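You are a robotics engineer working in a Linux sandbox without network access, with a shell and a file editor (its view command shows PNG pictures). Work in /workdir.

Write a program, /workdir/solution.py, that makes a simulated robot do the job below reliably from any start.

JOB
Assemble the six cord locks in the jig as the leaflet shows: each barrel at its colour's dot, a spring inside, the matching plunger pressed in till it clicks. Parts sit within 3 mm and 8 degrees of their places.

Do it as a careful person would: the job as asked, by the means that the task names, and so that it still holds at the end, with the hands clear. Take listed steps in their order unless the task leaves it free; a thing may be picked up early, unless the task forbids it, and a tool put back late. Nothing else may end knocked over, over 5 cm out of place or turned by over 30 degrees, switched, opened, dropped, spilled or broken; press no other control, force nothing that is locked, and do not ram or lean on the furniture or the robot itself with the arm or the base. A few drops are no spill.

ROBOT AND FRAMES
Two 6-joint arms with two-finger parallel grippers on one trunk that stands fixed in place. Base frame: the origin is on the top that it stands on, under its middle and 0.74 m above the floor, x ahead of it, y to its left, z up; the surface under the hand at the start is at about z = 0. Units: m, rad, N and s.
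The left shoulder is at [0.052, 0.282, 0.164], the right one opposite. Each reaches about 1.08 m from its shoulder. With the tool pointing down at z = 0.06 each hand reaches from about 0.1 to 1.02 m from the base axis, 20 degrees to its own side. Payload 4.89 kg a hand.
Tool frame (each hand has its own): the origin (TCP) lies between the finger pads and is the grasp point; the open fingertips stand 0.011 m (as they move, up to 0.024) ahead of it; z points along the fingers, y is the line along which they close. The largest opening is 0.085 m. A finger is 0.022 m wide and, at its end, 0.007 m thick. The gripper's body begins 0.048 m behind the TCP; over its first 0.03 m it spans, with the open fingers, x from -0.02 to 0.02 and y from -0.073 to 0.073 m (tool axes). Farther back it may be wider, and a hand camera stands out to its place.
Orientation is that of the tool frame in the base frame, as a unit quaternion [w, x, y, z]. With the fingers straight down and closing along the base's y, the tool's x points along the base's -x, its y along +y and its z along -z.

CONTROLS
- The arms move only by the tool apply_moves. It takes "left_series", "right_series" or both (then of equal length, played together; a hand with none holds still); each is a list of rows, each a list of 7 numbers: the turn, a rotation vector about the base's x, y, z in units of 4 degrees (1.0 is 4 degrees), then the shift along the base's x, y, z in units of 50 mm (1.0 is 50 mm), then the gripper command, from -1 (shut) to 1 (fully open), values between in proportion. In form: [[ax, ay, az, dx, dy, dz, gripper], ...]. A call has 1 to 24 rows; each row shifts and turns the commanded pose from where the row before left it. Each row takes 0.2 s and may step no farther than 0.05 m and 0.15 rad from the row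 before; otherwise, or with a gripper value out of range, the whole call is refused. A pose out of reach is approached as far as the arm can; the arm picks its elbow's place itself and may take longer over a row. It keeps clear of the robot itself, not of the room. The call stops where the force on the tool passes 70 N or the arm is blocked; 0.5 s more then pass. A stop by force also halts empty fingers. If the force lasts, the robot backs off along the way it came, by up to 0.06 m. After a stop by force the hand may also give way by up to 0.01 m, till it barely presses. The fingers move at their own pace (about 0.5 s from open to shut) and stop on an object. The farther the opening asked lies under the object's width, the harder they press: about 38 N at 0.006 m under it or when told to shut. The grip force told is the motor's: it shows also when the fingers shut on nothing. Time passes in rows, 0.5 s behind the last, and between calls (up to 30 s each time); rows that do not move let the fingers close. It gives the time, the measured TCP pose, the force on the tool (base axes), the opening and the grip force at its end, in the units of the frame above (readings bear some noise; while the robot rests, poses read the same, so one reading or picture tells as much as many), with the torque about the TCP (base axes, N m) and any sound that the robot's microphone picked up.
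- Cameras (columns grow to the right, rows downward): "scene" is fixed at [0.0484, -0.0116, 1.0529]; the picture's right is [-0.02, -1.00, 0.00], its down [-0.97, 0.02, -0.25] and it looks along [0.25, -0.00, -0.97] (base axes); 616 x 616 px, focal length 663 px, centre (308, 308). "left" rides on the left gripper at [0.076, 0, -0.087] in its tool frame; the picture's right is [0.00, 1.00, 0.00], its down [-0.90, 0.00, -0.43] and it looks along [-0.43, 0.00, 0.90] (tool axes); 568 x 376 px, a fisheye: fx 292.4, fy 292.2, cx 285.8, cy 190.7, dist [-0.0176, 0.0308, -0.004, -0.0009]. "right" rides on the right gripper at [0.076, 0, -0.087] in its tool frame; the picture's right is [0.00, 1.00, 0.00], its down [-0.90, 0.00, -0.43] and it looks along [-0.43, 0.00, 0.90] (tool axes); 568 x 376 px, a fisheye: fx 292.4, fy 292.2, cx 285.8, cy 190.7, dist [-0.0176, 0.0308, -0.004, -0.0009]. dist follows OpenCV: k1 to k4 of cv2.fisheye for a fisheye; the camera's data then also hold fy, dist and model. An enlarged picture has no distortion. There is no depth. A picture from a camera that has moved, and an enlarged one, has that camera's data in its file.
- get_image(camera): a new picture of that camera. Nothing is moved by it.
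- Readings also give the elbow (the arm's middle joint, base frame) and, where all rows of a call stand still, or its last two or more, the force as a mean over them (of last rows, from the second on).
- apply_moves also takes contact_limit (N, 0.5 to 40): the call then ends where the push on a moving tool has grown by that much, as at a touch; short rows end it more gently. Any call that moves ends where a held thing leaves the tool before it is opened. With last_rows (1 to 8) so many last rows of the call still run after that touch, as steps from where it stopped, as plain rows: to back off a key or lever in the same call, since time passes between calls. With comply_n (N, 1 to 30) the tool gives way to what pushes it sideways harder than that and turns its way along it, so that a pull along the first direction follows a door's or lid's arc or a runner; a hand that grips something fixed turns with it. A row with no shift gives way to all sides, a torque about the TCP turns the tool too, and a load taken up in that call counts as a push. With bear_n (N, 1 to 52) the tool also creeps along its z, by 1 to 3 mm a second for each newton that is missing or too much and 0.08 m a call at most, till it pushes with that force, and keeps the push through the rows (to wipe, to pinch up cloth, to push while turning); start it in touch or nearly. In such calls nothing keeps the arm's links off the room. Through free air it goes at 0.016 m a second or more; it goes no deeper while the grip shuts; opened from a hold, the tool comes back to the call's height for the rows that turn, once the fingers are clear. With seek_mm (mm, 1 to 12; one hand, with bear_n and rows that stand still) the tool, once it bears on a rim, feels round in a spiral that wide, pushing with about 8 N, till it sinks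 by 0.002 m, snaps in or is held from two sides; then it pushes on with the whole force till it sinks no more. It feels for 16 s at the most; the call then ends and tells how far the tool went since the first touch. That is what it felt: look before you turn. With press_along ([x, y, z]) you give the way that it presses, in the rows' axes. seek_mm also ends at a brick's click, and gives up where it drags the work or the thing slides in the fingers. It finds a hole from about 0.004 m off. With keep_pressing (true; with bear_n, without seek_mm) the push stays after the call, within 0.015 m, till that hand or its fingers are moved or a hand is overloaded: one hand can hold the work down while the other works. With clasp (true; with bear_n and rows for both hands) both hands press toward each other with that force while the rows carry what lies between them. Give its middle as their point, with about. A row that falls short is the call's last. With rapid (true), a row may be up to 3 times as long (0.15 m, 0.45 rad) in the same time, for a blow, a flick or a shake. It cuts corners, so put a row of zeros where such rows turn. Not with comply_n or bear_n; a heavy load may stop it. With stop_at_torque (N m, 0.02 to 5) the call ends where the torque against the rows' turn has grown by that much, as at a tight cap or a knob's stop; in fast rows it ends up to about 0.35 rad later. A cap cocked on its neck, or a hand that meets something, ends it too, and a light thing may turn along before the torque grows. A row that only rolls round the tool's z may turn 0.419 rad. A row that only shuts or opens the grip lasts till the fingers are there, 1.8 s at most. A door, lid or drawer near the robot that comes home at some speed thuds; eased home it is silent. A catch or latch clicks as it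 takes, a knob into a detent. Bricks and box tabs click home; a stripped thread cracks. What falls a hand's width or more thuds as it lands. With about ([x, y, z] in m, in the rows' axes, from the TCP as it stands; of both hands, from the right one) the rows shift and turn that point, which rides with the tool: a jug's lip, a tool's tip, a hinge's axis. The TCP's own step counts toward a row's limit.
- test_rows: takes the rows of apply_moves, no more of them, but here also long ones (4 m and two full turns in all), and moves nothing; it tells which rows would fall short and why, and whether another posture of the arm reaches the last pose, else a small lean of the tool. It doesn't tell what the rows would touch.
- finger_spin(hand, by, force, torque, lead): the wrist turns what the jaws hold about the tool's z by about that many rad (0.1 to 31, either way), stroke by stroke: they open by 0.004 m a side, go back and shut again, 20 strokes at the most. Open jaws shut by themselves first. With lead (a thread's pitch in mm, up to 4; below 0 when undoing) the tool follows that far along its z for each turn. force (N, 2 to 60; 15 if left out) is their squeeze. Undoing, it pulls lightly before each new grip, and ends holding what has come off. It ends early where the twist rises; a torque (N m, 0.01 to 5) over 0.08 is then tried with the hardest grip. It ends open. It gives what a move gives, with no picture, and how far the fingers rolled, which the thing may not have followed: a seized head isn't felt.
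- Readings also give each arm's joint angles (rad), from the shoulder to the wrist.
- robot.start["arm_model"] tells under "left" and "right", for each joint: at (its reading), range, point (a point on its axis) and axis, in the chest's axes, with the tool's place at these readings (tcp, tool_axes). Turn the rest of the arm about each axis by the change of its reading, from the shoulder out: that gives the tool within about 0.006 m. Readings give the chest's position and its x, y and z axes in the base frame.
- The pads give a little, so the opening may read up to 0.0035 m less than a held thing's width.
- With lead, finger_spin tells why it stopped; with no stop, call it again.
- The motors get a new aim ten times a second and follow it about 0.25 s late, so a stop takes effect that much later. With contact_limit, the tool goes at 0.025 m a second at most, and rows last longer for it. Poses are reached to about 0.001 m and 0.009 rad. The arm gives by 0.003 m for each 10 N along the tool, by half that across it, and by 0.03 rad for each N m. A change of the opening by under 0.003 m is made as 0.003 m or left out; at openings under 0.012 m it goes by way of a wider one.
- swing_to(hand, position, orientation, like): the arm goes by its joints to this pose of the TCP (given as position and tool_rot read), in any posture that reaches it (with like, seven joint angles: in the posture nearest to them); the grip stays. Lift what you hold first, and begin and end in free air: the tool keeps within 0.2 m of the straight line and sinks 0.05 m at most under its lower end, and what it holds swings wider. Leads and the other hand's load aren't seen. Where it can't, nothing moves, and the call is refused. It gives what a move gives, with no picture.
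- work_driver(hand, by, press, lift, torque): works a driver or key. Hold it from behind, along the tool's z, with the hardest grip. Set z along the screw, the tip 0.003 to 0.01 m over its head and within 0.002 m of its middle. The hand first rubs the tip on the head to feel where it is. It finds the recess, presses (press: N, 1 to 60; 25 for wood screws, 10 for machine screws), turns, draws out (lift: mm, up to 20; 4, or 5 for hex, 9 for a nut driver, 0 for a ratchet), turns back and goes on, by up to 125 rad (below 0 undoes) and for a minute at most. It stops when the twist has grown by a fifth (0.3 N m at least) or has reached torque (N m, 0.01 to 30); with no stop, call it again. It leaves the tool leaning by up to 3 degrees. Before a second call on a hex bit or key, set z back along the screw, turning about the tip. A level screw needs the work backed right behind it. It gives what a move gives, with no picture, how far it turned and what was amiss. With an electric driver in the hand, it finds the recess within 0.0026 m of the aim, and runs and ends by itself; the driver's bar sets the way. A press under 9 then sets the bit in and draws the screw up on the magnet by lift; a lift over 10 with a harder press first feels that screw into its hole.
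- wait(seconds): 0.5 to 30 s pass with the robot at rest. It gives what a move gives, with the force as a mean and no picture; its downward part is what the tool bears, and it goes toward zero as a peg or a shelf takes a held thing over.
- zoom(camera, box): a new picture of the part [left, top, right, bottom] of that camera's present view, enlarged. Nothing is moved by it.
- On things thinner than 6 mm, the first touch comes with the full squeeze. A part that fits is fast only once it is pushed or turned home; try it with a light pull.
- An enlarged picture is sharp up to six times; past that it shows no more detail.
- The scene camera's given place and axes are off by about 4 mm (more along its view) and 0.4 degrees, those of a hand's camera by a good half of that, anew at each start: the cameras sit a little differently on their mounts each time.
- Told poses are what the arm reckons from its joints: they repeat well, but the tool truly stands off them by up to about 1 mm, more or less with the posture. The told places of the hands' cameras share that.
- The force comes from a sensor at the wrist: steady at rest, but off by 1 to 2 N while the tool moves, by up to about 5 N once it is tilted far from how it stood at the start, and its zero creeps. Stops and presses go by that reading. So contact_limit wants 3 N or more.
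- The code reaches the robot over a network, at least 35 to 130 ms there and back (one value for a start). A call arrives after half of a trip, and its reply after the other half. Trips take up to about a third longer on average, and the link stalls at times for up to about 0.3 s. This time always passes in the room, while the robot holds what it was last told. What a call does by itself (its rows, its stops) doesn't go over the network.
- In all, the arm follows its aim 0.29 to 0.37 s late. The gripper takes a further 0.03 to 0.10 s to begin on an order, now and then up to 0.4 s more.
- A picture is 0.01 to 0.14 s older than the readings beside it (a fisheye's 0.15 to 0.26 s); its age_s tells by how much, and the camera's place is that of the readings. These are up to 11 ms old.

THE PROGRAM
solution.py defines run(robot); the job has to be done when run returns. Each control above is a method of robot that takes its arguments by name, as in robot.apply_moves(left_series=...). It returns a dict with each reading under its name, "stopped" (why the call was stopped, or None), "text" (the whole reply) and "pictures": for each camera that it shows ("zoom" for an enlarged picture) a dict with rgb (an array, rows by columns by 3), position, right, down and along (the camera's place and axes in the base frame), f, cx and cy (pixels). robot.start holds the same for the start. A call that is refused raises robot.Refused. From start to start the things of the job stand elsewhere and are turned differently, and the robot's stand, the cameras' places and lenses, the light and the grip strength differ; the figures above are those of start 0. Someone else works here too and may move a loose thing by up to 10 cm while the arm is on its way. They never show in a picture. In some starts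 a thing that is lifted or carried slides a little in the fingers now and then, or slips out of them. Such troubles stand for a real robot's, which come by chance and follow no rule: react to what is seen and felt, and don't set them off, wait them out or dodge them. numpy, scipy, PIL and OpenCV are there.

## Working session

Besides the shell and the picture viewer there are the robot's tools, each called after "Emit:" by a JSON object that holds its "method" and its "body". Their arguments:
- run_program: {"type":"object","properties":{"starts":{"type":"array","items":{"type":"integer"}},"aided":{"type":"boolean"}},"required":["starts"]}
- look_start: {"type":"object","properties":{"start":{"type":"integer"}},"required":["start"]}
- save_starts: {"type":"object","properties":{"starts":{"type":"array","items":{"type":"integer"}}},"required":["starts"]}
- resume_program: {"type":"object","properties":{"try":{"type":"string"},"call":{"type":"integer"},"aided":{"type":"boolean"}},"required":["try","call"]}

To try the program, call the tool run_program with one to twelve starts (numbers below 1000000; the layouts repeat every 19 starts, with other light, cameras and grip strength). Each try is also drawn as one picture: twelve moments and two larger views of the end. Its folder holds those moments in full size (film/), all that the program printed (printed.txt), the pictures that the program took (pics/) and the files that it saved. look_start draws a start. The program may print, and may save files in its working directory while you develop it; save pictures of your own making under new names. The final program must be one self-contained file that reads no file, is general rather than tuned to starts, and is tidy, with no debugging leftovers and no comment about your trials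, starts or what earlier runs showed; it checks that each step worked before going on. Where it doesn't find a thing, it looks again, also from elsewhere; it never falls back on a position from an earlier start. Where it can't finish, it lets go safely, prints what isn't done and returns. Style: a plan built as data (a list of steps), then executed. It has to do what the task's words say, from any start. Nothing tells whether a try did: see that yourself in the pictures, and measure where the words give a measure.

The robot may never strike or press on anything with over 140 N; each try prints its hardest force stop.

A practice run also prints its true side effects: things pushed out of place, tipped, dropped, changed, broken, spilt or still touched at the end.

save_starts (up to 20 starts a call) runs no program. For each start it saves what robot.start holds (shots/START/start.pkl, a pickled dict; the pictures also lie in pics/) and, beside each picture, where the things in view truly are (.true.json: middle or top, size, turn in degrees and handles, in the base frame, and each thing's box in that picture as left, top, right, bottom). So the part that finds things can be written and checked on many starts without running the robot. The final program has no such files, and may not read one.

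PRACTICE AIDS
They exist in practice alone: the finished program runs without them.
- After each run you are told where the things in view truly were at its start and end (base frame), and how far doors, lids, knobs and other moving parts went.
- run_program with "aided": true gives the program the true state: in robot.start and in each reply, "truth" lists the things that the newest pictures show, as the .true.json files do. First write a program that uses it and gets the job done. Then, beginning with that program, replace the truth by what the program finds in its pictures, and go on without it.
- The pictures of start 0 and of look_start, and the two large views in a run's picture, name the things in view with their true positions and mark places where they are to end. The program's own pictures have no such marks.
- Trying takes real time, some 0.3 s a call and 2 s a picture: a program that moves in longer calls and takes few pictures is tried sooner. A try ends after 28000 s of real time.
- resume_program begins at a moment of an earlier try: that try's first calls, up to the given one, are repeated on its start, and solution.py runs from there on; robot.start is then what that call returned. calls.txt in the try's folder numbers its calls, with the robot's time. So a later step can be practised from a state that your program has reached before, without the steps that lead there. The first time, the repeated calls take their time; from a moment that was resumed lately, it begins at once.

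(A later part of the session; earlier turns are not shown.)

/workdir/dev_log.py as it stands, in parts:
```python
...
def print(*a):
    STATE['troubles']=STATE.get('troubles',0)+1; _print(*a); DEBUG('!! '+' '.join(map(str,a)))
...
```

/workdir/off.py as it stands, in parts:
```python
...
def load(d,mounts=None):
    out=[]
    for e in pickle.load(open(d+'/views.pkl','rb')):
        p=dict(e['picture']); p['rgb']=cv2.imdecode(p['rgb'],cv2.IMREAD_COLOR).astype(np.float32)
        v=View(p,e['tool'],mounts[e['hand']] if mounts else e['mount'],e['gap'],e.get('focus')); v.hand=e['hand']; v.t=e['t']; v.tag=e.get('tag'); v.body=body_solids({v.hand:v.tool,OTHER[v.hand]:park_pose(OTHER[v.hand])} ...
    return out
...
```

Emit:
{"method": "run_program", "body": {"starts": [267,268,269,270,271,273,275,278,280,281,283,285]}}

```text
start 267: the program ran to its end; ended at 754 s after 558 calls; force stops 0; side effects: none; picture: runs/059_start267/film.png
truly, at the start (base frame, m): red barrel middle [0.23, 0.21, 0.018], turned -103.0 degrees; small spring middle [0.233, 0.035, 0.008], turned 88.0 degrees; red barrel middle [0.204, 0.268, 0.018], turned -125.0 degrees; blue barrel middle [0.172, 0.184, 0.018], turned -108.0 degrees; small spring middle [0.237, -0.031, 0.008], turned 109.0 degrees; blue barrel middle [0.246, 0.252, 0.018], turned -91.0 degrees; small spring middle [0.242, 0.067, 0.008], turned 47.0 degrees; yellow barrel middle [0.188, 0.226, 0.018], turned -117.0 degrees; yellow barrel middle [0.214, 0.168, 0.018], turned -100.0 degrees; small spring middle [0.148, -0.149, 0.008], turned 70.0 degrees; red plunger middle [0.181, -0.276, 0.017], turned -105.0 degrees; red plunger middle [0.319, -0.506, 0.007], turned 137.0 degrees; blue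 plunger middle [0.193, -0.233, 0.017], turned -105.0 degrees; blue plunger middle [0.36, -0.222, 0.007], turned -58.0 degrees; yellow plunger middle [0.17, -0.32, 0.017], turned -105.0 degrees; yellow plunger middle [0.503, -0.24, 0.007], turned -16.0 degrees
truly, at the end (base frame, m): red barrel middle [0.295, 0.083, 0.026], turned 91.0 degrees; red barrel middle [0.295, 0.038, 0.026], turned 90.0 degrees; blue barrel middle [0.295, -0.008, 0.026], turned 88.0 degrees; blue barrel middle [0.295, -0.053, 0.026], turned -90.0 degrees; yellow barrel middle [0.295, -0.142, 0.026], turned -91.0 degrees; yellow barrel middle [0.295, -0.098, 0.026], turned -91.0 degrees; red plunger middle [0.295, 0.038, 0.042], turned -92.0 degrees; red plunger middle [0.295, 0.083, 0.042], turned -90.0 degrees; blue plunger middle [0.295, -0.053, 0.042], turned -91.0 degrees; blue plunger middle [0.295, -0.008, 0.042], turned 88.0 degrees; yellow plunger middle [0.295, -0.142, 0.042], turned -90.0 degrees; yellow plunger middle [0.295, -0.098, 0.042], turned 89.0 degrees
All six cord locks are assembled.

start 268: the program ran to its end; ended at 1943 s after 1245 calls; force stops 0; side effects: none; picture: runs/059_start268/film.png
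truly, at the start (base frame, m): red barrel middle [0.258, 0.403, 0.018], turned -110.0 degrees; small spring middle [0.257, 0.276, 0.008], turned -112.0 degrees; red barrel middle [0.239, 0.463, 0.018], turned -132.0 degrees; blue barrel middle [0.198, 0.384, 0.018], turned -115.0 degrees; small spring middle [0.072, 0.084, 0.008], turned -113.0 degrees; blue barrel middle [0.279, 0.442, 0.018], turned -98.0 degrees; small spring middle [0.166, 0.043, 0.008], turned -46.0 degrees; yellow barrel middle [0.218, 0.423, 0.018], turned -124.0 degrees; small spring middle [0.134, -0.012, 0.008], turned -77.0 degrees; yellow barrel middle [0.237, 0.363, 0.018], turned -107.0 degrees; small spring middle [0.065, 0.036, 0.008], turned -159.0 degrees; red plunger middle [0.195, -0.185, 0.017], turned -74.0 degrees; red plunger middle [0.406, -0.259, 0.007], turned -113.0 degrees; blue plunger middle [0.182, -0.142, 0.017], turned -74.0 degrees; blue plunger middle [0.344, -0.042, 0.007], turned -109.0 degrees; yellow plunger middle [0.208, -0.228, 0.017], turned -74.0 degrees
truly, at the end (base frame, m): red barrel middle [0.295, 0.187, 0.026], turned -90.0 degrees; red barrel middle [0.295, 0.232, 0.026], turned 89.0 degrees; blue barrel middle [0.295, 0.142, 0.026], turned 90.0 degrees; blue barrel middle [0.295, 0.097, 0.026], turned -90.0 degrees; yellow barrel middle [0.295, 0.052, 0.026], turned 89.0 degrees; yellow barrel middle [0.295, 0.008, 0.026], turned -90.0 degrees; red plunger middle [0.295, 0.187, 0.042], turned 89.0 degrees; red plunger middle [0.406, -0.259, 0.007], turned -113.0 degrees; blue plunger middle [0.295, 0.097, 0.042], turned -91.0 degrees; blue plunger middle [0.295, 0.142, 0.042], turned 90.0 degrees; yellow plunger middle [0.295, 0.008,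 0.042], turned 92.0 degrees; yellow plunger middle [0.295, 0.052, 0.042], turned 90.0 degrees
set the barrel in seat 6: it is not in the fingers
set the spring in seat 3: it is not in the fingers
set the spring in seat 6: no steel spring is to be found
set the spring in seat 6: no steel spring is to be found
set the spring in seat 6: no steel spring is to be found
set the spring in seat 6: no steel spring is to be found
set the spring in seat 6: no steel spring is to be found
set the spring in seat 6: no steel spring is to be found
set the spring in seat 6: no steel spring is to be found
set the spring in seat 6: no steel spring is to be found
set the spring in seat 6: no steel spring is to be found
set the spring in seat 6: no steel spring is to be found
set the spring in seat 6: no steel spring is to be found
set the spring in seat 6: no steel spring is to be found
set the spring in seat 6: no steel spring is to be found
set the spring in seat 6: no steel spring is to be found
set the spring in seat 6: no steel spring is to be found
set the spring in seat 6: no steel spring is to be found
Not done: set the spring in seat 6; set the plunger in seat 6; straighten the plunger in seat 6; press the plunger in seat 6; check the lock in seat 6

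start 269: the program ran to its end; ended at 941 s after 695 calls; force stops 0; side effects: none; picture: runs/059_start269/film.png
truly, at the start (base frame, m): red barrel middle [0.451, 0.255, 0.018], turned -87.0 degrees; small spring middle [0.114, 0.027, 0.008], turned -84.0 degrees; red barrel middle [0.41, 0.304, 0.018], turned -109.0 degrees; small spring middle [0.155, 0.044, 0.008], turned 84.0 degrees; blue barrel middle [0.402, 0.214, 0.018], turned -92.0 degrees; small spring middle [0.268, 0.011, 0.017], turned -91.0 degrees; blue barrel middle [0.455, 0.3, 0.018], turned -75.0 degrees; small spring middle [0.203, -0.128, 0.008], turned 152.0 degrees; yellow barrel middle [0.406, 0.259, 0.018], turned -101.0 degrees; small spring middle [0.176, -0.062, 0.008], turned -164.0 degrees; yellow barrel middle [0.447, 0.21, 0.018], turned -84.0 degrees; small spring middle [0.145, -0.048, 0.008], turned -71.0 degrees; red plunger middle [0.155, -0.157, 0.007], turned -9.0 degrees; red plunger middle [0.357, -0.365, 0.017], turned -90.0 degrees; blue plunger middle [0.229, -0.184, 0.007], turned -38.0 degrees; blue plunger middle [0.396, -0.285, 0.007], turned 92.0 degrees
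truly, at the end (base frame, m): red barrel middle [0.345, 0.038, 0.026], turned -90.0 degrees; red barrel middle [0.345, 0.083, 0.026], turned 87.0 degrees; blue barrel middle [0.345, -0.052, 0.026], turned 88.0 degrees; blue barrel middle [0.345, -0.007, 0.026], turned -92.0 degrees; yellow barrel middle [0.345, -0.097, 0.026], turned 90.0 degrees; yellow barrel middle [0.345, -0.142, 0.026], turned -90.0 degrees; red plunger middle [0.345, 0.083, 0.042], turned 90.0 degrees; red plunger middle [0.345, 0.038, 0.042], turned -91.0 degrees; blue plunger middle [0.345, -0.007, 0.042], turned -89.0 degrees; blue plunger middle [0.345, -0.052, 0.042], turned 91.0 degrees; yellow plunger middle [0.345, -0.142, 0.042], turned -90.0 degrees; yellow plunger middle [0.345, -0.097, 0.042], turned 88.0 degrees
set the plunger in seat 4: it is not in the fingers
All six cord locks are assembled.

start 270: the program ran to its end; ended at 912 s after 654 calls; force stops 0; side effects: none; picture: runs/059_start270/film.png
truly, at the start (base frame, m): red barrel middle [0.318, 0.35, 0.018], turned -70.0 degrees; red barrel middle [0.264, 0.385, 0.018], turned -92.0 degrees; small spring middle [0.193, 0.066, 0.008], turned -178.0 degrees; blue barrel middle [0.283, 0.297, 0.018], turned -75.0 degrees; small spring middle [0.153, 0.073, 0.008], turned -117.0 degrees; blue barrel middle [0.308, 0.394, 0.018], turned -58.0 degrees; yellow barrel middle [0.273, 0.341, 0.018], turned -84.0 degrees; small spring middle [0.297, 0.03, 0.008], turned 2.0 degrees; yellow barrel middle [0.327, 0.306, 0.018], turned -67.0 degrees; small spring middle [0.197, -0.001, 0.008], turned 176.0 degrees; red plunger middle [0.213, -0.11, 0.007], turned -105.0 degrees; red plunger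 middle [0.393, -0.297, 0.007], turned -46.0 degrees; blue plunger middle [0.312, -0.175, 0.017], turned -90.0 degrees; blue plunger middle [0.357, -0.22, 0.017], turned -90.0 degrees; yellow plunger middle [0.184, -0.281, 0.007], turned -150.0 degrees; yellow plunger middle [0.412, -0.096, 0.007], turned -60.0 degrees
truly, at the end (base frame, m): red barrel middle [0.345, 0.182, 0.026], turned -90.0 degrees; red barrel middle [0.345, 0.137, 0.026], turned -93.0 degrees; blue barrel middle [0.345, 0.092, 0.026], turned -90.0 degrees; blue barrel middle [0.345, 0.048, 0.026], turned 89.0 degrees; yellow barrel middle [0.345, 0.003, 0.026], turned -93.0 degrees; yellow barrel middle [0.345, -0.042, 0.026], turned 92.0 degrees; red plunger middle [0.345, 0.137, 0.042], turned 90.0 degrees; red plunger middle [0.345, 0.182, 0.042], turned 90.0 degrees; blue plunger middle [0.345, 0.092, 0.042], turned -91.0 degrees; blue plunger middle [0.345, 0.048, 0.042], turned -91.0 degrees; yellow plunger middle [0.345, -0.042, 0.042], turned 93.0 degrees; yellow plunger middle [0.345, 0.003, 0.042], turned -93.0 degrees
All six cord locks are assembled.

start 271: the program ran to its end; ended at 859 s after 649 calls; force stops 0; side effects: none; picture: runs/059_start271/film.png
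truly, at the start (base frame, m): red barrel middle [0.327, 0.355, 0.018], turned -65.0 degrees; small spring middle [0.1, 0.123, 0.008], turned 100.0 degrees; red barrel middle [0.271, 0.385, 0.018], turned -87.0 degrees; small spring middle [0.164, 0.168, 0.008], turned 105.0 degrees; blue barrel middle [0.297, 0.299, 0.018], turned -70.0 degrees; small spring middle [0.122, 0.155, 0.008], turned 11.0 degrees; blue barrel middle [0.314, 0.398, 0.018], turned -53.0 degrees; small spring middle [0.108, 0.018, 0.008], turned 140.0 degrees; yellow barrel middle [0.284, 0.342, 0.018], turned -79.0 degrees; yellow barrel middle [0.34, 0.312, 0.018], turned -62.0 degrees; small spring middle [0.087, -0.065, 0.008], turned -63.0 degrees; red plunger middle [0.18, -0.159, 0.007], turned -164.0 degrees; red plunger middle [0.307, -0.315, 0.017], turned -90.0 degrees; blue plunger middle [0.403, -0.041, 0.007], turned -121.0 degrees; blue plunger middle [0.378, -0.193, 0.007], turned -172.0 degrees; yellow plunger middle [0.262, -0.315, 0.017], turned -90.0 degrees
truly, at the end (base frame, m): red barrel middle [0.295, 0.132, 0.026], turned 91.0 degrees; red barrel middle [0.295, 0.088, 0.026], turned -90.0 degrees; blue barrel middle [0.295, 0.043, 0.026], turned -89.0 degrees; blue barrel middle [0.295, -0.002, 0.026], turned 90.0 degrees; yellow barrel middle [0.295, -0.093, 0.026], turned -90.0 degrees; yellow barrel middle [0.295, -0.047, 0.026], turned 87.0 degrees; small spring middle [0.295, 0.043, 0.022], turned -89.0 degrees; red plunger middle [0.295, 0.132, 0.042], turned 90.0 degrees; red plunger middle [0.295, 0.088, 0.042], turned -91.0 degrees; blue plunger middle [0.295, -0.002, 0.042], turned 91.0 degrees; blue plunger middle [0.295, 0.043, 0.042], turned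 92.0 degrees; yellow plunger middle [0.295, -0.093, 0.042], turned -90.0 degrees; yellow plunger middle [0.295, -0.047, 0.042], turned 90.0 degrees
All six cord locks are assembled.

start 273: the program ran to its end; ended at 951 s after 695 calls; force stops 0; side effects: none; picture: runs/059_start273/film.png
truly, at the start (base frame, m): red barrel middle [0.267, 0.328, 0.018], turned -110.0 degrees; small spring middle [0.17, 0.039, 0.008], turned 63.0 degrees; red barrel middle [0.248, 0.389, 0.018], turned -132.0 degrees; small spring middle [0.169, 0.125, 0.008], turned -56.0 degrees; blue barrel middle [0.206, 0.31, 0.018], turned -115.0 degrees; blue barrel middle [0.288, 0.368, 0.018], turned -98.0 degrees; small spring middle [0.221, 0.039, 0.017], turned -90.0 degrees; yellow barrel middle [0.227, 0.349, 0.018], turned -124.0 degrees; yellow barrel middle [0.246, 0.289, 0.018], turned -107.0 degrees; small spring middle [0.168, -0.015, 0.008], turned -1.0 degrees; red plunger middle [0.262, -0.27, 0.017], turned -90.0 degrees; red plunger middle [0.205, -0.2, 0.007], turned 5.0 degrees; blue plunger middle [0.378, -0.118, 0.007], turned 138.0 degrees; blue plunger middle [0.378, -0.291, 0.007], turned 146.0 degrees; yellow plunger middle [0.157, -0.302, 0.007], turned 13.0 degrees; yellow plunger middle [0.354, -0.162, 0.007], turned 107.0 degrees
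truly, at the end (base frame, m): red barrel middle [0.295, 0.132, 0.026], turned -88.0 degrees; red barrel middle [0.295, 0.088, 0.026], turned -91.0 degrees; blue barrel middle [0.295, -0.002, 0.026], turned -88.0 degrees; blue barrel middle [0.295, 0.043, 0.026], turned -87.0 degrees; yellow barrel middle [0.295, -0.092, 0.026], turned -94.0 degrees; yellow barrel middle [0.295, -0.047, 0.026], turned -86.0 degrees; red plunger middle [0.295, 0.088, 0.042], turned -91.0 degrees; red plunger middle [0.295, 0.132, 0.042], turned 89.0 degrees; blue plunger middle [0.295, -0.002, 0.042], turned 92.0 degrees; blue plunger middle [0.295, 0.043, 0.042], turned 90.0 degrees; yellow plunger middle [0.295, -0.092, 0.042], turned 87.0 degrees; yellow plunger middle [0.295, -0.047, 0.042], turned 92.0 degrees
set the barrel in seat 3: the blue barrel is no longer there
All six cord locks are assembled.

start 275: the program ran to its end; ended at 938 s after 681 calls; force stops 1, the hardest at 70 N; side effects: none; picture: runs/059_start275/film.png
truly, at the start (base frame, m): red barrel middle [0.276, 0.386, 0.018], turned -69.0 degrees; small spring middle [0.091, 0.201, 0.008], turned -57.0 degrees; red barrel middle [0.222, 0.42, 0.018], turned -91.0 degrees; small spring middle [0.076, 0.115, 0.008], turned -72.0 degrees; blue barrel middle [0.242, 0.332, 0.018], turned -74.0 degrees; small spring middle [0.035, 0.157, 0.008], turned -7.0 degrees; blue barrel middle [0.266, 0.43, 0.018], turned -57.0 degrees; small spring middle [0.188, 0.063, 0.008], turned -149.0 degrees; yellow barrel middle [0.232, 0.376, 0.018], turned -83.0 degrees; small spring middle [0.067, -0.07, 0.008], turned 10.0 degrees; yellow barrel middle [0.286, 0.343, 0.018], turned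 -66.0 degrees; small spring middle [0.04, 0.114, 0.008], turned -153.0 degrees; red plunger middle [0.15, -0.218, 0.017], turned -90.0 degrees; red plunger middle [0.392, -0.132, 0.007], turned 46.0 degrees; blue plunger middle [0.167, -0.129, 0.007], turned 82.0 degrees; blue plunger middle [0.264, -0.206, 0.007], turned 145.0 degrees
truly, at the end (base frame, m): red barrel middle [0.245, 0.137, 0.026], turned -91.0 degrees; red barrel middle [0.245, 0.182, 0.026], turned -90.0 degrees; blue barrel middle [0.245, 0.093, 0.026], turned 94.0 degrees; blue barrel middle [0.245, 0.048, 0.026], turned -87.0 degrees; yellow barrel middle [0.245, 0.003, 0.026], turned 87.0 degrees; yellow barrel middle [0.245, -0.043, 0.026], turned 90.0 degrees; red plunger middle [0.245, 0.137, 0.042], turned -91.0 degrees; red plunger middle [0.245, 0.182, 0.042], turned -90.0 degrees; blue plunger middle [0.245, 0.093, 0.042], turned 90.0 degrees; blue plunger middle [0.245, 0.048, 0.042], turned 92.0 degrees; yellow plunger middle [0.245, -0.043, 0.042], turned -90.0 degrees; yellow plunger middle [0.245, 0.003, 0.042], turned 88.0 degrees
set the barrel in seat 2: the yellow barrel is no longer there
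All six cord locks are assembled.

start 278: the program ran to its end; ended at 1045 s after 703 calls; force stops 0; side effects: none; picture: runs/059_start278/film.png
truly, at the start (base frame, m): red barrel middle [0.268, 0.324, 0.018], turned -83.0 degrees; small spring middle [0.177, 0.158, 0.008], turned 32.0 degrees; red barrel middle [0.223, 0.369, 0.018], turned -105.0 degrees; small spring middle [0.183, 0.089, 0.008], turned 138.0 degrees; blue barrel middle [0.222, 0.28, 0.018], turned -88.0 degrees; blue barrel middle [0.268, 0.369, 0.018], turned -71.0 degrees; small spring middle [0.188, -0.009, 0.008], turned 12.0 degrees; yellow barrel middle [0.223, 0.325, 0.018], turned -97.0 degrees; small spring middle [0.152, -0.142, 0.008], turned -60.0 degrees; yellow barrel middle [0.267, 0.279, 0.018], turned -80.0 degrees; small spring middle [0.278, -0.022, 0.008], turned 164.0 degrees; red plunger middle [0.117, -0.243, 0.017], turned -119.0 degrees; red plunger middle [0.325, -0.398, 0.007], turned 164.0 degrees; blue plunger middle [0.311, -0.063, 0.007], turned 112.0 degrees; blue plunger middle [0.25, -0.321, 0.007], turned -151.0 degrees; yellow plunger middle [0.095, -0.283, 0.017], turned -119.0 degrees
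truly, at the end (base frame, m): red barrel middle [0.245, 0.088, 0.026], turned 91.0 degrees; red barrel middle [0.245, 0.132, 0.026], turned 94.0 degrees; blue barrel middle [0.245, 0.043, 0.026], turned 86.0 degrees; blue barrel middle [0.245, -0.002, 0.026], turned 93.0 degrees; yellow barrel middle [0.245, -0.048, 0.026], turned 87.0 degrees; yellow barrel middle [0.245, -0.092, 0.026], turned -90.0 degrees; red plunger middle [0.245, 0.088, 0.042], turned 91.0 degrees; red plunger middle [0.245, 0.132, 0.042], turned -88.0 degrees; blue plunger middle [0.245, 0.043, 0.042], turned 89.0 degrees; blue plunger middle [0.245, -0.002, 0.042], turned 90.0 degrees; yellow plunger middle [0.245, -0.092, 0.042], turned -89.0 degrees; yellow plunger middle [0.245, -0.048, 0.042], turned -91.0 degrees
All six cord locks are assembled.

start 280: the program ran to its end; ended at 1029 s after 702 calls; force stops 0; side effects: none; picture: runs/059_start280/film.png
truly, at the start (base frame, m): red barrel middle [0.25, 0.383, 0.018], turned -106.0 degrees; small spring middle [0.212, 0.179, 0.017], turned -89.0 degrees; red barrel middle [0.228, 0.443, 0.018], turned -128.0 degrees; small spring middle [0.114, 0.213, 0.008], turned 38.0 degrees; blue barrel middle [0.19, 0.361, 0.018], turned -111.0 degrees; small spring middle [0.148, -0.016, 0.008], turned -90.0 degrees; blue barrel middle [0.269, 0.424, 0.018], turned -94.0 degrees; small spring middle [0.119, 0.055, 0.008], turned 112.0 degrees; yellow barrel middle [0.209, 0.402, 0.018], turned -120.0 degrees; small spring middle [0.167, 0.062, 0.008], turned -49.0 degrees; yellow barrel middle [0.231, 0.342, 0.018], turned -103.0 degrees; small spring middle [0.109, -0.012, 0.008], turned 70.0 degrees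; red plunger middle [0.108, -0.125, 0.007], turned 129.0 degrees; red plunger middle [0.308, -0.265, 0.017], turned -90.0 degrees; blue plunger middle [0.239, -0.073, 0.007], turned 131.0 degrees; blue plunger middle [0.394, -0.069, 0.007], turned 145.0 degrees
truly, at the end (base frame, m): red barrel middle [0.295, 0.137, 0.026], turned -88.0 degrees; red barrel middle [0.295, 0.182, 0.026], turned -88.0 degrees; blue barrel middle [0.295, 0.093, 0.026], turned 87.0 degrees; blue barrel middle [0.295, 0.048, 0.026], turned -91.0 degrees; yellow barrel middle [0.295, 0.003, 0.026], turned 86.0 degrees; yellow barrel middle [0.295, -0.043, 0.026], turned -91.0 degrees; red plunger middle [0.295, 0.182, 0.042], turned -88.0 degrees; red plunger middle [0.295, 0.137, 0.042], turned -90.0 degrees; blue plunger middle [0.295, 0.093, 0.042], turned 90.0 degrees; blue plunger middle [0.295, 0.048, 0.042], turned 89.0 degrees; yellow plunger middle [0.295, 0.003, 0.042], turned 88.0 degrees; yellow plunger middle [0.295, -0.043, 0.042], turned 89.0 degrees
All six cord locks are assembled.

start 281: the program ran to its end; ended at 978 s after 692 calls; force stops 0; side effects: none; picture: runs/059_start281/film.png
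truly, at the start (base frame, m): red barrel middle [0.396, 0.375, 0.018], turned -87.0 degrees; small spring middle [0.156, 0.174, 0.008], turned 178.0 degrees; red barrel middle [0.355, 0.424, 0.018], turned -109.0 degrees; small spring middle [0.136, 0.009, 0.008], turned -89.0 degrees; blue barrel middle [0.348, 0.334, 0.018], turned -92.0 degrees; small spring middle [0.294, 0.135, 0.008], turned -37.0 degrees; blue barrel middle [0.4, 0.42, 0.018], turned -75.0 degrees; small spring middle [0.14, 0.071, 0.008], turned 54.0 degrees; yellow barrel middle [0.351, 0.379, 0.018], turned -101.0 degrees; yellow barrel middle [0.393, 0.33, 0.018], turned -84.0 degrees; red plunger middle [0.259, -0.231, 0.017], turned -98.0 degrees; red plunger middle [0.518, -0.207, 0.007], turned -112.0 degrees; blue plunger middle [0.322, -0.092, 0.008], turned 76.0 degrees; blue plunger middle [0.454, -0.214, 0.007], turned 164.0 degrees; yellow plunger middle [0.253, -0.275, 0.017], turned -98.0 degrees; yellow plunger middle [0.403, -0.047, 0.007], turned 120.0 degrees
truly, at the end (base frame, m): red barrel middle [0.345, 0.137, 0.026], turned 89.0 degrees; red barrel middle [0.345, 0.182, 0.026], turned -92.0 degrees; blue barrel middle [0.345, 0.093, 0.026], turned 88.0 degrees; blue barrel middle [0.345, 0.048, 0.026], turned -92.0 degrees; yellow barrel middle [0.345, -0.043, 0.026], turned 89.0 degrees; yellow barrel middle [0.345, 0.002, 0.026], turned 89.0 degrees; red plunger middle [0.345, 0.137, 0.042], turned -91.0 degrees; red plunger middle [0.345, 0.182, 0.042], turned -92.0 degrees; blue plunger middle [0.345, 0.093, 0.042], turned 91.0 degrees; blue plunger middle [0.345, 0.048, 0.042], turned 90.0 degrees; yellow plunger middle [0.345, -0.043, 0.042], turned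 -91.0 degrees; yellow plunger middle [0.345, 0.002, 0.042], turned 87.0 degrees
set the barrel in seat 5: the red barrel is no longer there
set the plunger in seat 3: the blue plunger cannot be gripped where it lies
All six cord locks are assembled.

start 283: the program ran to its end; ended at 948 s after 695 calls; force stops 0; side effects: none; picture: runs/059_start283/film.png
truly, at the start (base frame, m): red barrel middle [0.267, 0.322, 0.018], turned -82.0 degrees; red barrel middle [0.222, 0.367, 0.018], turned -104.0 degrees; blue barrel middle [0.222, 0.277, 0.018], turned -87.0 degrees; blue barrel middle [0.267, 0.367, 0.018], turned -70.0 degrees; small spring middle [0.201, 0.186, 0.008], turned 102.0 degrees; yellow barrel middle [0.222, 0.322, 0.018], turned -96.0 degrees; small spring middle [0.331, 0.032, 0.008], turned 39.0 degrees; yellow barrel middle [0.267, 0.277, 0.018], turned -79.0 degrees; red plunger middle [0.202, -0.321, 0.017], turned -63.0 degrees; red plunger middle [0.262, -0.341, 0.017], turned -63.0 degrees; blue plunger middle [0.182, -0.126, 0.007], turned 76.0 degrees; blue plunger middle [0.242, -0.301, 0.017], turned -63.0 degrees; yellow plunger middle [0.222, -0.361, 0.017], turned -63.0 degrees; yellow plunger middle [0.394, -0.167, 0.007], turned 161.0 degrees; leaflet middle [0.512, 0.135, 0.133], turned -77.0 degrees; barrel tray middle [0.244, 0.322, 0.006], turned -90.0 degrees
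truly, at the end (base frame, m): red barrel middle [0.295, 0.132, 0.026], turned -90.0 degrees; red barrel middle [0.295, 0.088, 0.026], turned 90.0 degrees; blue barrel middle [0.295, 0.043, 0.026], turned -87.0 degrees; blue barrel middle [0.295, -0.003, 0.026], turned -90.0 degrees; yellow barrel middle [0.295, -0.093, 0.026], turned 90.0 degrees; yellow barrel middle [0.295, -0.048, 0.026], turned -88.0 degrees; red plunger middle [0.295, 0.088, 0.042], turned 89.0 degrees; red plunger middle [0.295, 0.132, 0.042], turned -91.0 degrees; blue plunger middle [0.295, 0.043, 0.042], turned 93.0 degrees; blue plunger middle [0.295, -0.003, 0.042], turned -91.0 degrees; yellow plunger middle [0.295, -0.093, 0.042], turned 90.0 degrees; yellow plunger middle [0.295, -0.048, 0.042], turned 92.0 degrees
set the barrel in seat 3: the blue barrel is no longer there
set the plunger in seat 2: it does not sit in its seat
All six cord locks are assembled.

start 285: the program ran to its end; ended at 948 s after 665 calls; force stops 0; side effects: none; picture: runs/059_start285/film.png
truly, at the start (base frame, m): red barrel middle [0.256, 0.249, 0.018], turned -50.0 degrees; small spring middle [0.093, 0.031, 0.008], turned -34.0 degrees; red barrel middle [0.194, 0.263, 0.018], turned -72.0 degrees; small spring middle [0.127, 0.002, 0.008], turned 114.0 degrees; blue barrel middle [0.242, 0.187, 0.018], turned -55.0 degrees; small spring middle [0.127, -0.085, 0.008], turned 10.0 degrees; blue barrel middle [0.232, 0.287, 0.018], turned -38.0 degrees; small spring middle [0.129, -0.116, 0.008], turned 62.0 degrees; yellow barrel middle [0.218, 0.225, 0.018], turned -64.0 degrees; small spring middle [0.149, -0.192, 0.008], turned -96.0 degrees; yellow barrel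 middle [0.28, 0.211, 0.018], turned -47.0 degrees; small spring middle [0.252, -0.215, 0.008], turned -161.0 degrees; red plunger middle [0.234, -0.277, 0.007], turned 139.0 degrees; red plunger middle [0.527, -0.317, 0.007], turned 27.0 degrees; blue plunger middle [0.312, -0.275, 0.017], turned -90.0 degrees; blue plunger middle [0.357, -0.32, 0.017], turned -90.0 degrees
truly, at the end (base frame, m): red barrel middle [0.345, 0.083, 0.026], turned 87.0 degrees; red barrel middle [0.345, 0.038, 0.026], turned -85.0 degrees; blue barrel middle [0.345, -0.007, 0.026], turned 92.0 degrees; blue barrel middle [0.345, -0.052, 0.026], turned 89.0 degrees; yellow barrel middle [0.345, -0.097, 0.026], turned 92.0 degrees; yellow barrel middle [0.345, -0.142, 0.026], turned -91.0 degrees; red plunger middle [0.345, 0.038, 0.042], turned 93.0 degrees; red plunger middle [0.345, 0.083, 0.042], turned 90.0 degrees; blue plunger middle [0.345, -0.052, 0.042], turned -90.0 degrees; blue plunger middle [0.345, -0.007, 0.042], turned -90.0 degrees; yellow plunger middle [0.345, -0.097, 0.042], turned 90.0 degrees; yellow plunger middle [0.345, -0.142, 0.042], turned -92.0 degrees
All six cord locks are assembled.
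```

View /workdir/runs/059_start268/film.png

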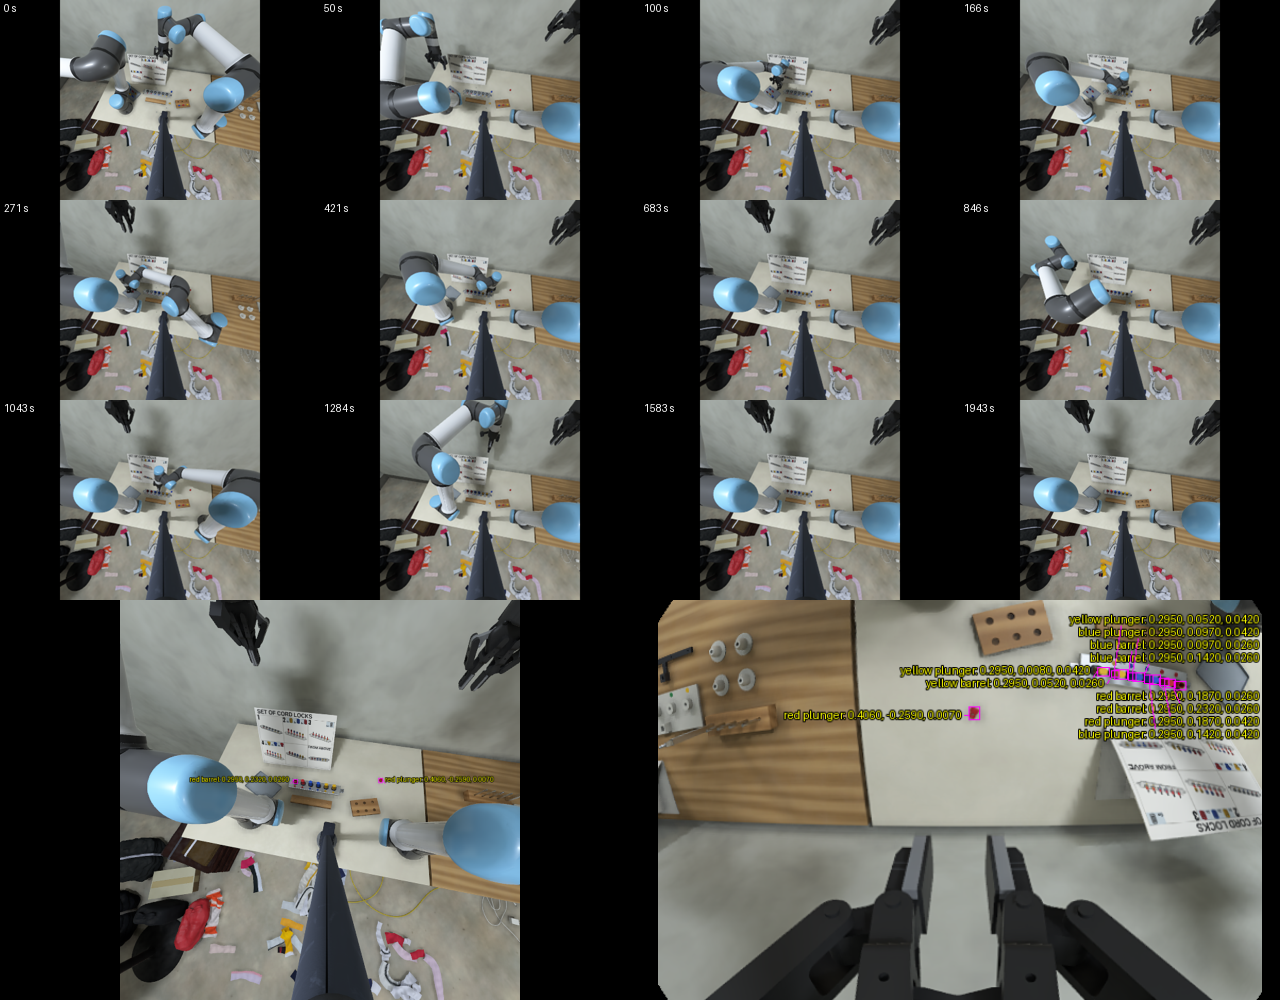

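```bash
cd /workdir; ls runs/059_start268 runs/059_start268/film; ls runs/059_start268/pics | wc -l; ls runs/059_start268/pics | tail -5; head -c 900 runs/059_start268/calls.txt; echo; grep -n -i "stop" runs/059_start275/calls.txt | cut -c1-260 | head -20
```

```text
runs/059_start268:
calls.txt
film
film.png
pics
printed.txt
solution.py

runs/059_start268/film:
00_0s.png
01_50s.png
02_100s.png
03_166s.png
04_271s.png
05_421s.png
06_683s.png
07_846s.png
08_1043s.png
09_1284s.png
10_1583s.png
11_1943s.png
602
989_zoom.png
993_zoom.json
993_zoom.png
996_zoom.json
996_zoom.png
1 1.4 s apply_moves
2 5.3 s apply_moves
3 6.7 s apply_moves
4 9.7 s apply_moves
5 10.8 s wait
6 10.9 s get_image
7 11.1 s zoom
8 11.2 s get_image
9 12.3 s wait
10 12.5 s get_image
11 12.6 s zoom
12 12.7 s get_image
13 13.8 s apply_moves
14 14.8 s apply_moves
15 17.3 s apply_moves
16 18.4 s wait
17 18.5 s zoom
18 20.4 s apply_moves
19 21.5 s wait
20 21.6 s zoom
21 23.8 s apply_moves
22 24.9 s wait
23 25.0 s zoom
24 26.9 s apply_moves
25 28.1 s wait
26 28.2 s zoom
27 30.4 s apply_moves
28 31.5 s wait
29 31.6 s zoom
30 33.5 s apply_moves
31 34.6 s wait
32 34.7 s zoom
33 37.8 s apply_moves
34 40.2 s apply_moves
35 41.3 s wait
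36 41.4 s zoom
37 43.3 s apply_moves
38 44.4 s wait
39 44.5 s zoom
40 46.9 s apply_moves
41 48.0 s wait
42 48.1 s zoom
43 50.0 s apply_moves
44 51.0 s wait
45 51.1 s zoom
46 54.7 s apply_moves
47 55.8 s wait
48 55.9 s zoom
49 61.1 s apply_moves
50 62.7 s apply_moves
51 
```

```bash
cd /workdir; cat mont.py; cat dev_probe.py | head -50; python3 - <<'E'
import json,glob,re,numpy as np
T={int(l.split()[0]):float(l.split()[1]) for l in open('runs/059_start268/calls.txt')}
fs=sorted(glob.glob('runs/059_start268/pics/*.json'),key=lambda f:int(f.split('/')[-1].split('_')[0]))
for f in fs:
    n=int(f.split('/')[-1].split('_')[0])
    if 260<n<480:
        d=json.load(open(f)); p=np.array(d['position']); a=np.array(d['along']); h=p-a*p[2]/a[2]
        print(n,T.get(n),f.split('_')[-1],p.round(3),h[:2].round(3),round(d['f']))
E
```

```text
import pickle, numpy as np, cv2, sys
ims=[]
for i in range(19):
    s=pickle.load(open(f'shots/{i}/start.pkl','rb'))
    p=s['pictures']['scene']
    im=p['rgb'][:,:,::-1].copy()
    print(i, im.shape, p['position'], p['along'], p['f'], s['left_position'], s['right_position'], s['chest position'], s['pictures']['left']['rgb'].shape, s['pictures']['left']['f'], s['pictures']['left'].get('model'))
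    cv2.putText(im,str(i),(10,30),0,1,(0,0,255),2)
    ims.append(cv2.resize(im,(616,616)))
ims.append(ims[0]*0)
for k in range(0,20,4):
    g=ims[k:k+4]
    cv2.imwrite(f'v/m{k//4}.png',np.vstack([np.hstack(g[:2]),np.hstack(g[2:])]))


def DEBUG(s): print(s)
def DESC(T): return ""
def run(robot):
    robot.start["pictures"].update(left=None, right=None)
    readings = dict(robot.start)
    name = min(SIDE, key=lambda n: readings[n + "_position"][2])
    hand = Hand(robot, name, readings, print)
    hand.asked = hand.gap
    take = hand.take_in
    def loud(reply):
        print([l for l in reply["text"].split("\n") if not l.startswith(("right_", "chest", "head", "left_t", "left_fi", "left_el"))])
        return take(reply)
    top = hand.pose
    goal = shifted(top, -HOVER * Z)
    print(name, top[:3, 3])
    hand.move(shifted(goal, 0.6 * HOVER * Z))
    hand.take_in = loud
    hand.move(goal, stride=3 * MM, contact_limit=4)
    hand.rest()
    print("short", (hand.pose - goal)[:3, 3] * 1000)
    print(robot.test_rows(left_series=[[0,0,0,0,0,-0.04,-0.3]]*5)["text"])
    hand.move(goal, stride=3 * MM, contact_limit=4)
    print("short", (hand.pose - goal)[:3, 3] * 1000)
265 392.3 zoom.json [ 0.271 -0.188  0.454] [ 0.255 -0.188] 781
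268 395.8 zoom.json [ 0.332 -0.189  0.46 ] [ 0.543 -0.188] 739
271 402.0 zoom.json [ 0.332 -0.419  0.459] [ 0.543 -0.418] 739
274 404.6 zoom.json [ 0.272 -0.42   0.453] [ 0.252 -0.42 ] 781
279 411.5 zoom.json [0.248 0.241 0.231] [0.354 0.242] 1647
282 415.9 zoom.json [0.355 0.304 0.216] [0.322 0.27 ] 1622
285 420.0 zoom.json [0.293 0.242 0.249] [0.29  0.187] 1622
289 424.7 zoom.json [0.274 0.315 0.183] [0.297 0.231] 1601
299 440.6 zoom.json [0.296 0.308 0.172] [0.295 0.224] 1076
307 453.7 zoom.json [0.295 0.231 0.221] [0.296 0.181] 1618
312 459.6 zoom.json [0.215 0.318 0.17 ] [0.247 0.284] 1535
321 473.1 zoom.json [0.295 0.066 0.201] [0.295 0.01 ] 1202
330 488.3 zoom.json [0.295 0.006 0.222] [ 0.296 -0.043] 1622
335 493.8 zoom.json [0.363 0.07  0.156] [0.364 0.144] 1725
346 508.3 zoom.json [0.296 0.126 0.188] [0.298 0.037] 1048
354 516.8 zoom.json [0.297 0.051 0.222] [0.297 0.002] 1640
358 525.4 zoom.json [ 0.068 -0.052  0.157] [ 0.134 -0.015] 1496
370 542.4 zoom.json [0.333 0.38  0.46 ] [0.542 0.379] 729
373 545.9 zoom.json [0.272 0.38  0.454] [0.255 0.378] 769
376 549.6 zoom.json [0.271 0.17  0.454] [0.251 0.169] 772
379 553.0 zoom.json [0.332 0.17  0.46 ] [0.543 0.17 ] 734
383 558.5 zoom.json [ 0.333 -0.04   0.46 ] [ 0.543 -0.041] 728
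386 562.1 zoom.json [ 0.272 -0.04   0.454] [ 0.253 -0.04 ] 770
390 566.3 zoom.json [ 0.272 -0.269  0.454] [ 0.251 -0.268] 783
393 569.7 zoom.json [ 0.333 -0.269  0.459] [ 0.543 -0.27 ] 740
396 573.2 zoom.json [ 0.332 -0.5    0.459] [ 0.542 -0.501] 744
399 576.7 zoom.json [ 0.272 -0.499  0.454] [ 0.252 -0.499] 786
403 583.4 zoom.json [0.295 0.097 0.22 ] [0.343 0.098] 1634
407 588.4 zoom.json [0.295 0.142 0.221] [0.343 0.142] 1645
410 591.7 zoom.json [0.296 0.186 0.221] [0.344 0.186] 1626
413 595.1 zoom.json [0.296 0.232 0.221] [0.344 0.232] 1626
416 598.3 zoom.json [0.201 0.08  0.339] [0.306 0.079] 842
419 602.5 zoom.json [0.371 0.08  0.339] [0.479 0.08 ] 834
422 606.1 zoom.json [0.201 0.249 0.338] [0.309 0.249] 834
426 609.6 zoom.json [0.371 0.25  0.34 ] [0.479 0.25 ] 835
429 614.4 zoom.json [ 0.201 -0.09   0.339] [ 0.308 -0.09 ] 836
432 621.5 zoom.json [ 0.372 -0.09   0.339] [ 0.478 -0.09 ] 836
435 626.5 zoom.json [0.089 0.054 0.309] [0.321 0.097] 711
438 629.7 zoom.json [0.258 0.06  0.309] [0.492 0.092] 743
441 632.5 zoom.json [0.106 0.177 0.309] [0.31  0.296] 584
444 635.5 zoom.json [0.268 0.195 0.308] [0.487 0.286] 611
447 638.3 zoom.json [ 0.09  -0.06   0.309] [ 0.324 -0.11 ] 694
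451 646.8 zoom.json [ 0.259 -0.069  0.309] [ 0.494 -0.103] 728
454 652.0 zoom.json [0.374 0.079 0.308] [0.305 0.079] 794
457 656.0 zoom.json [0.401 0.079 0.34 ] [0.476 0.079] 862
460 661.5 zoom.json [0.375 0.25  0.308] [0.306 0.25 ] 793
463 666.2 zoom.json [0.401 0.25  0.341] [0.475 0.25 ] 868
466 671.9 zoom.json [ 0.374 -0.09   0.308] [ 0.306 -0.091] 792
469 678.6 zoom.json [ 0.401 -0.09   0.34 ] [ 0.477 -0.09 ] 860
472 683.0 zoom.json [ 0.262 -0.     0.339] [ 0.368 -0.001] 1575
476 689.4 zoom.json [0.292 0.05  0.339] [0.291 0.155] 1587
479 693.8 zoom.json [0.292 0.187 0.339] [0.292 0.08 ] 1587
```

```bash
cd /workdir; sed -n 356,370p runs/059_start268/calls.txt | tr '\n' ';'; python3 - <<'E'
import cv2,numpy as np
ims=[]
for n in (358,386,403,416,435,454):
    im=cv2.imread(f'runs/059_start268/pics/{n}_zoom.png'); im=cv2.resize(im,(640,640)); cv2.putText(im,str(n),(5,20),0,0.7,(255,0,255),2); ims.append(im)
cv2.imwrite('v/a.png',np.vstack([np.hstack(ims[:3]),np.hstack(ims[3:])]))
E
```

```text
356 518.0 s zoom;357 524.3 s apply_moves;358 525.4 s wait;359 525.5 s zoom;360 529.9 s apply_moves;361 533.5 s apply_moves;362 534.6 s wait;363 534.7 s zoom;364 536.2 s apply_moves;365 537.3 s wait;366 537.4 s zoom;367 538.9 s apply_moves;368 540.0 s wait;369 540.1 s zoom;370 542.4 s apply_moves;
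```

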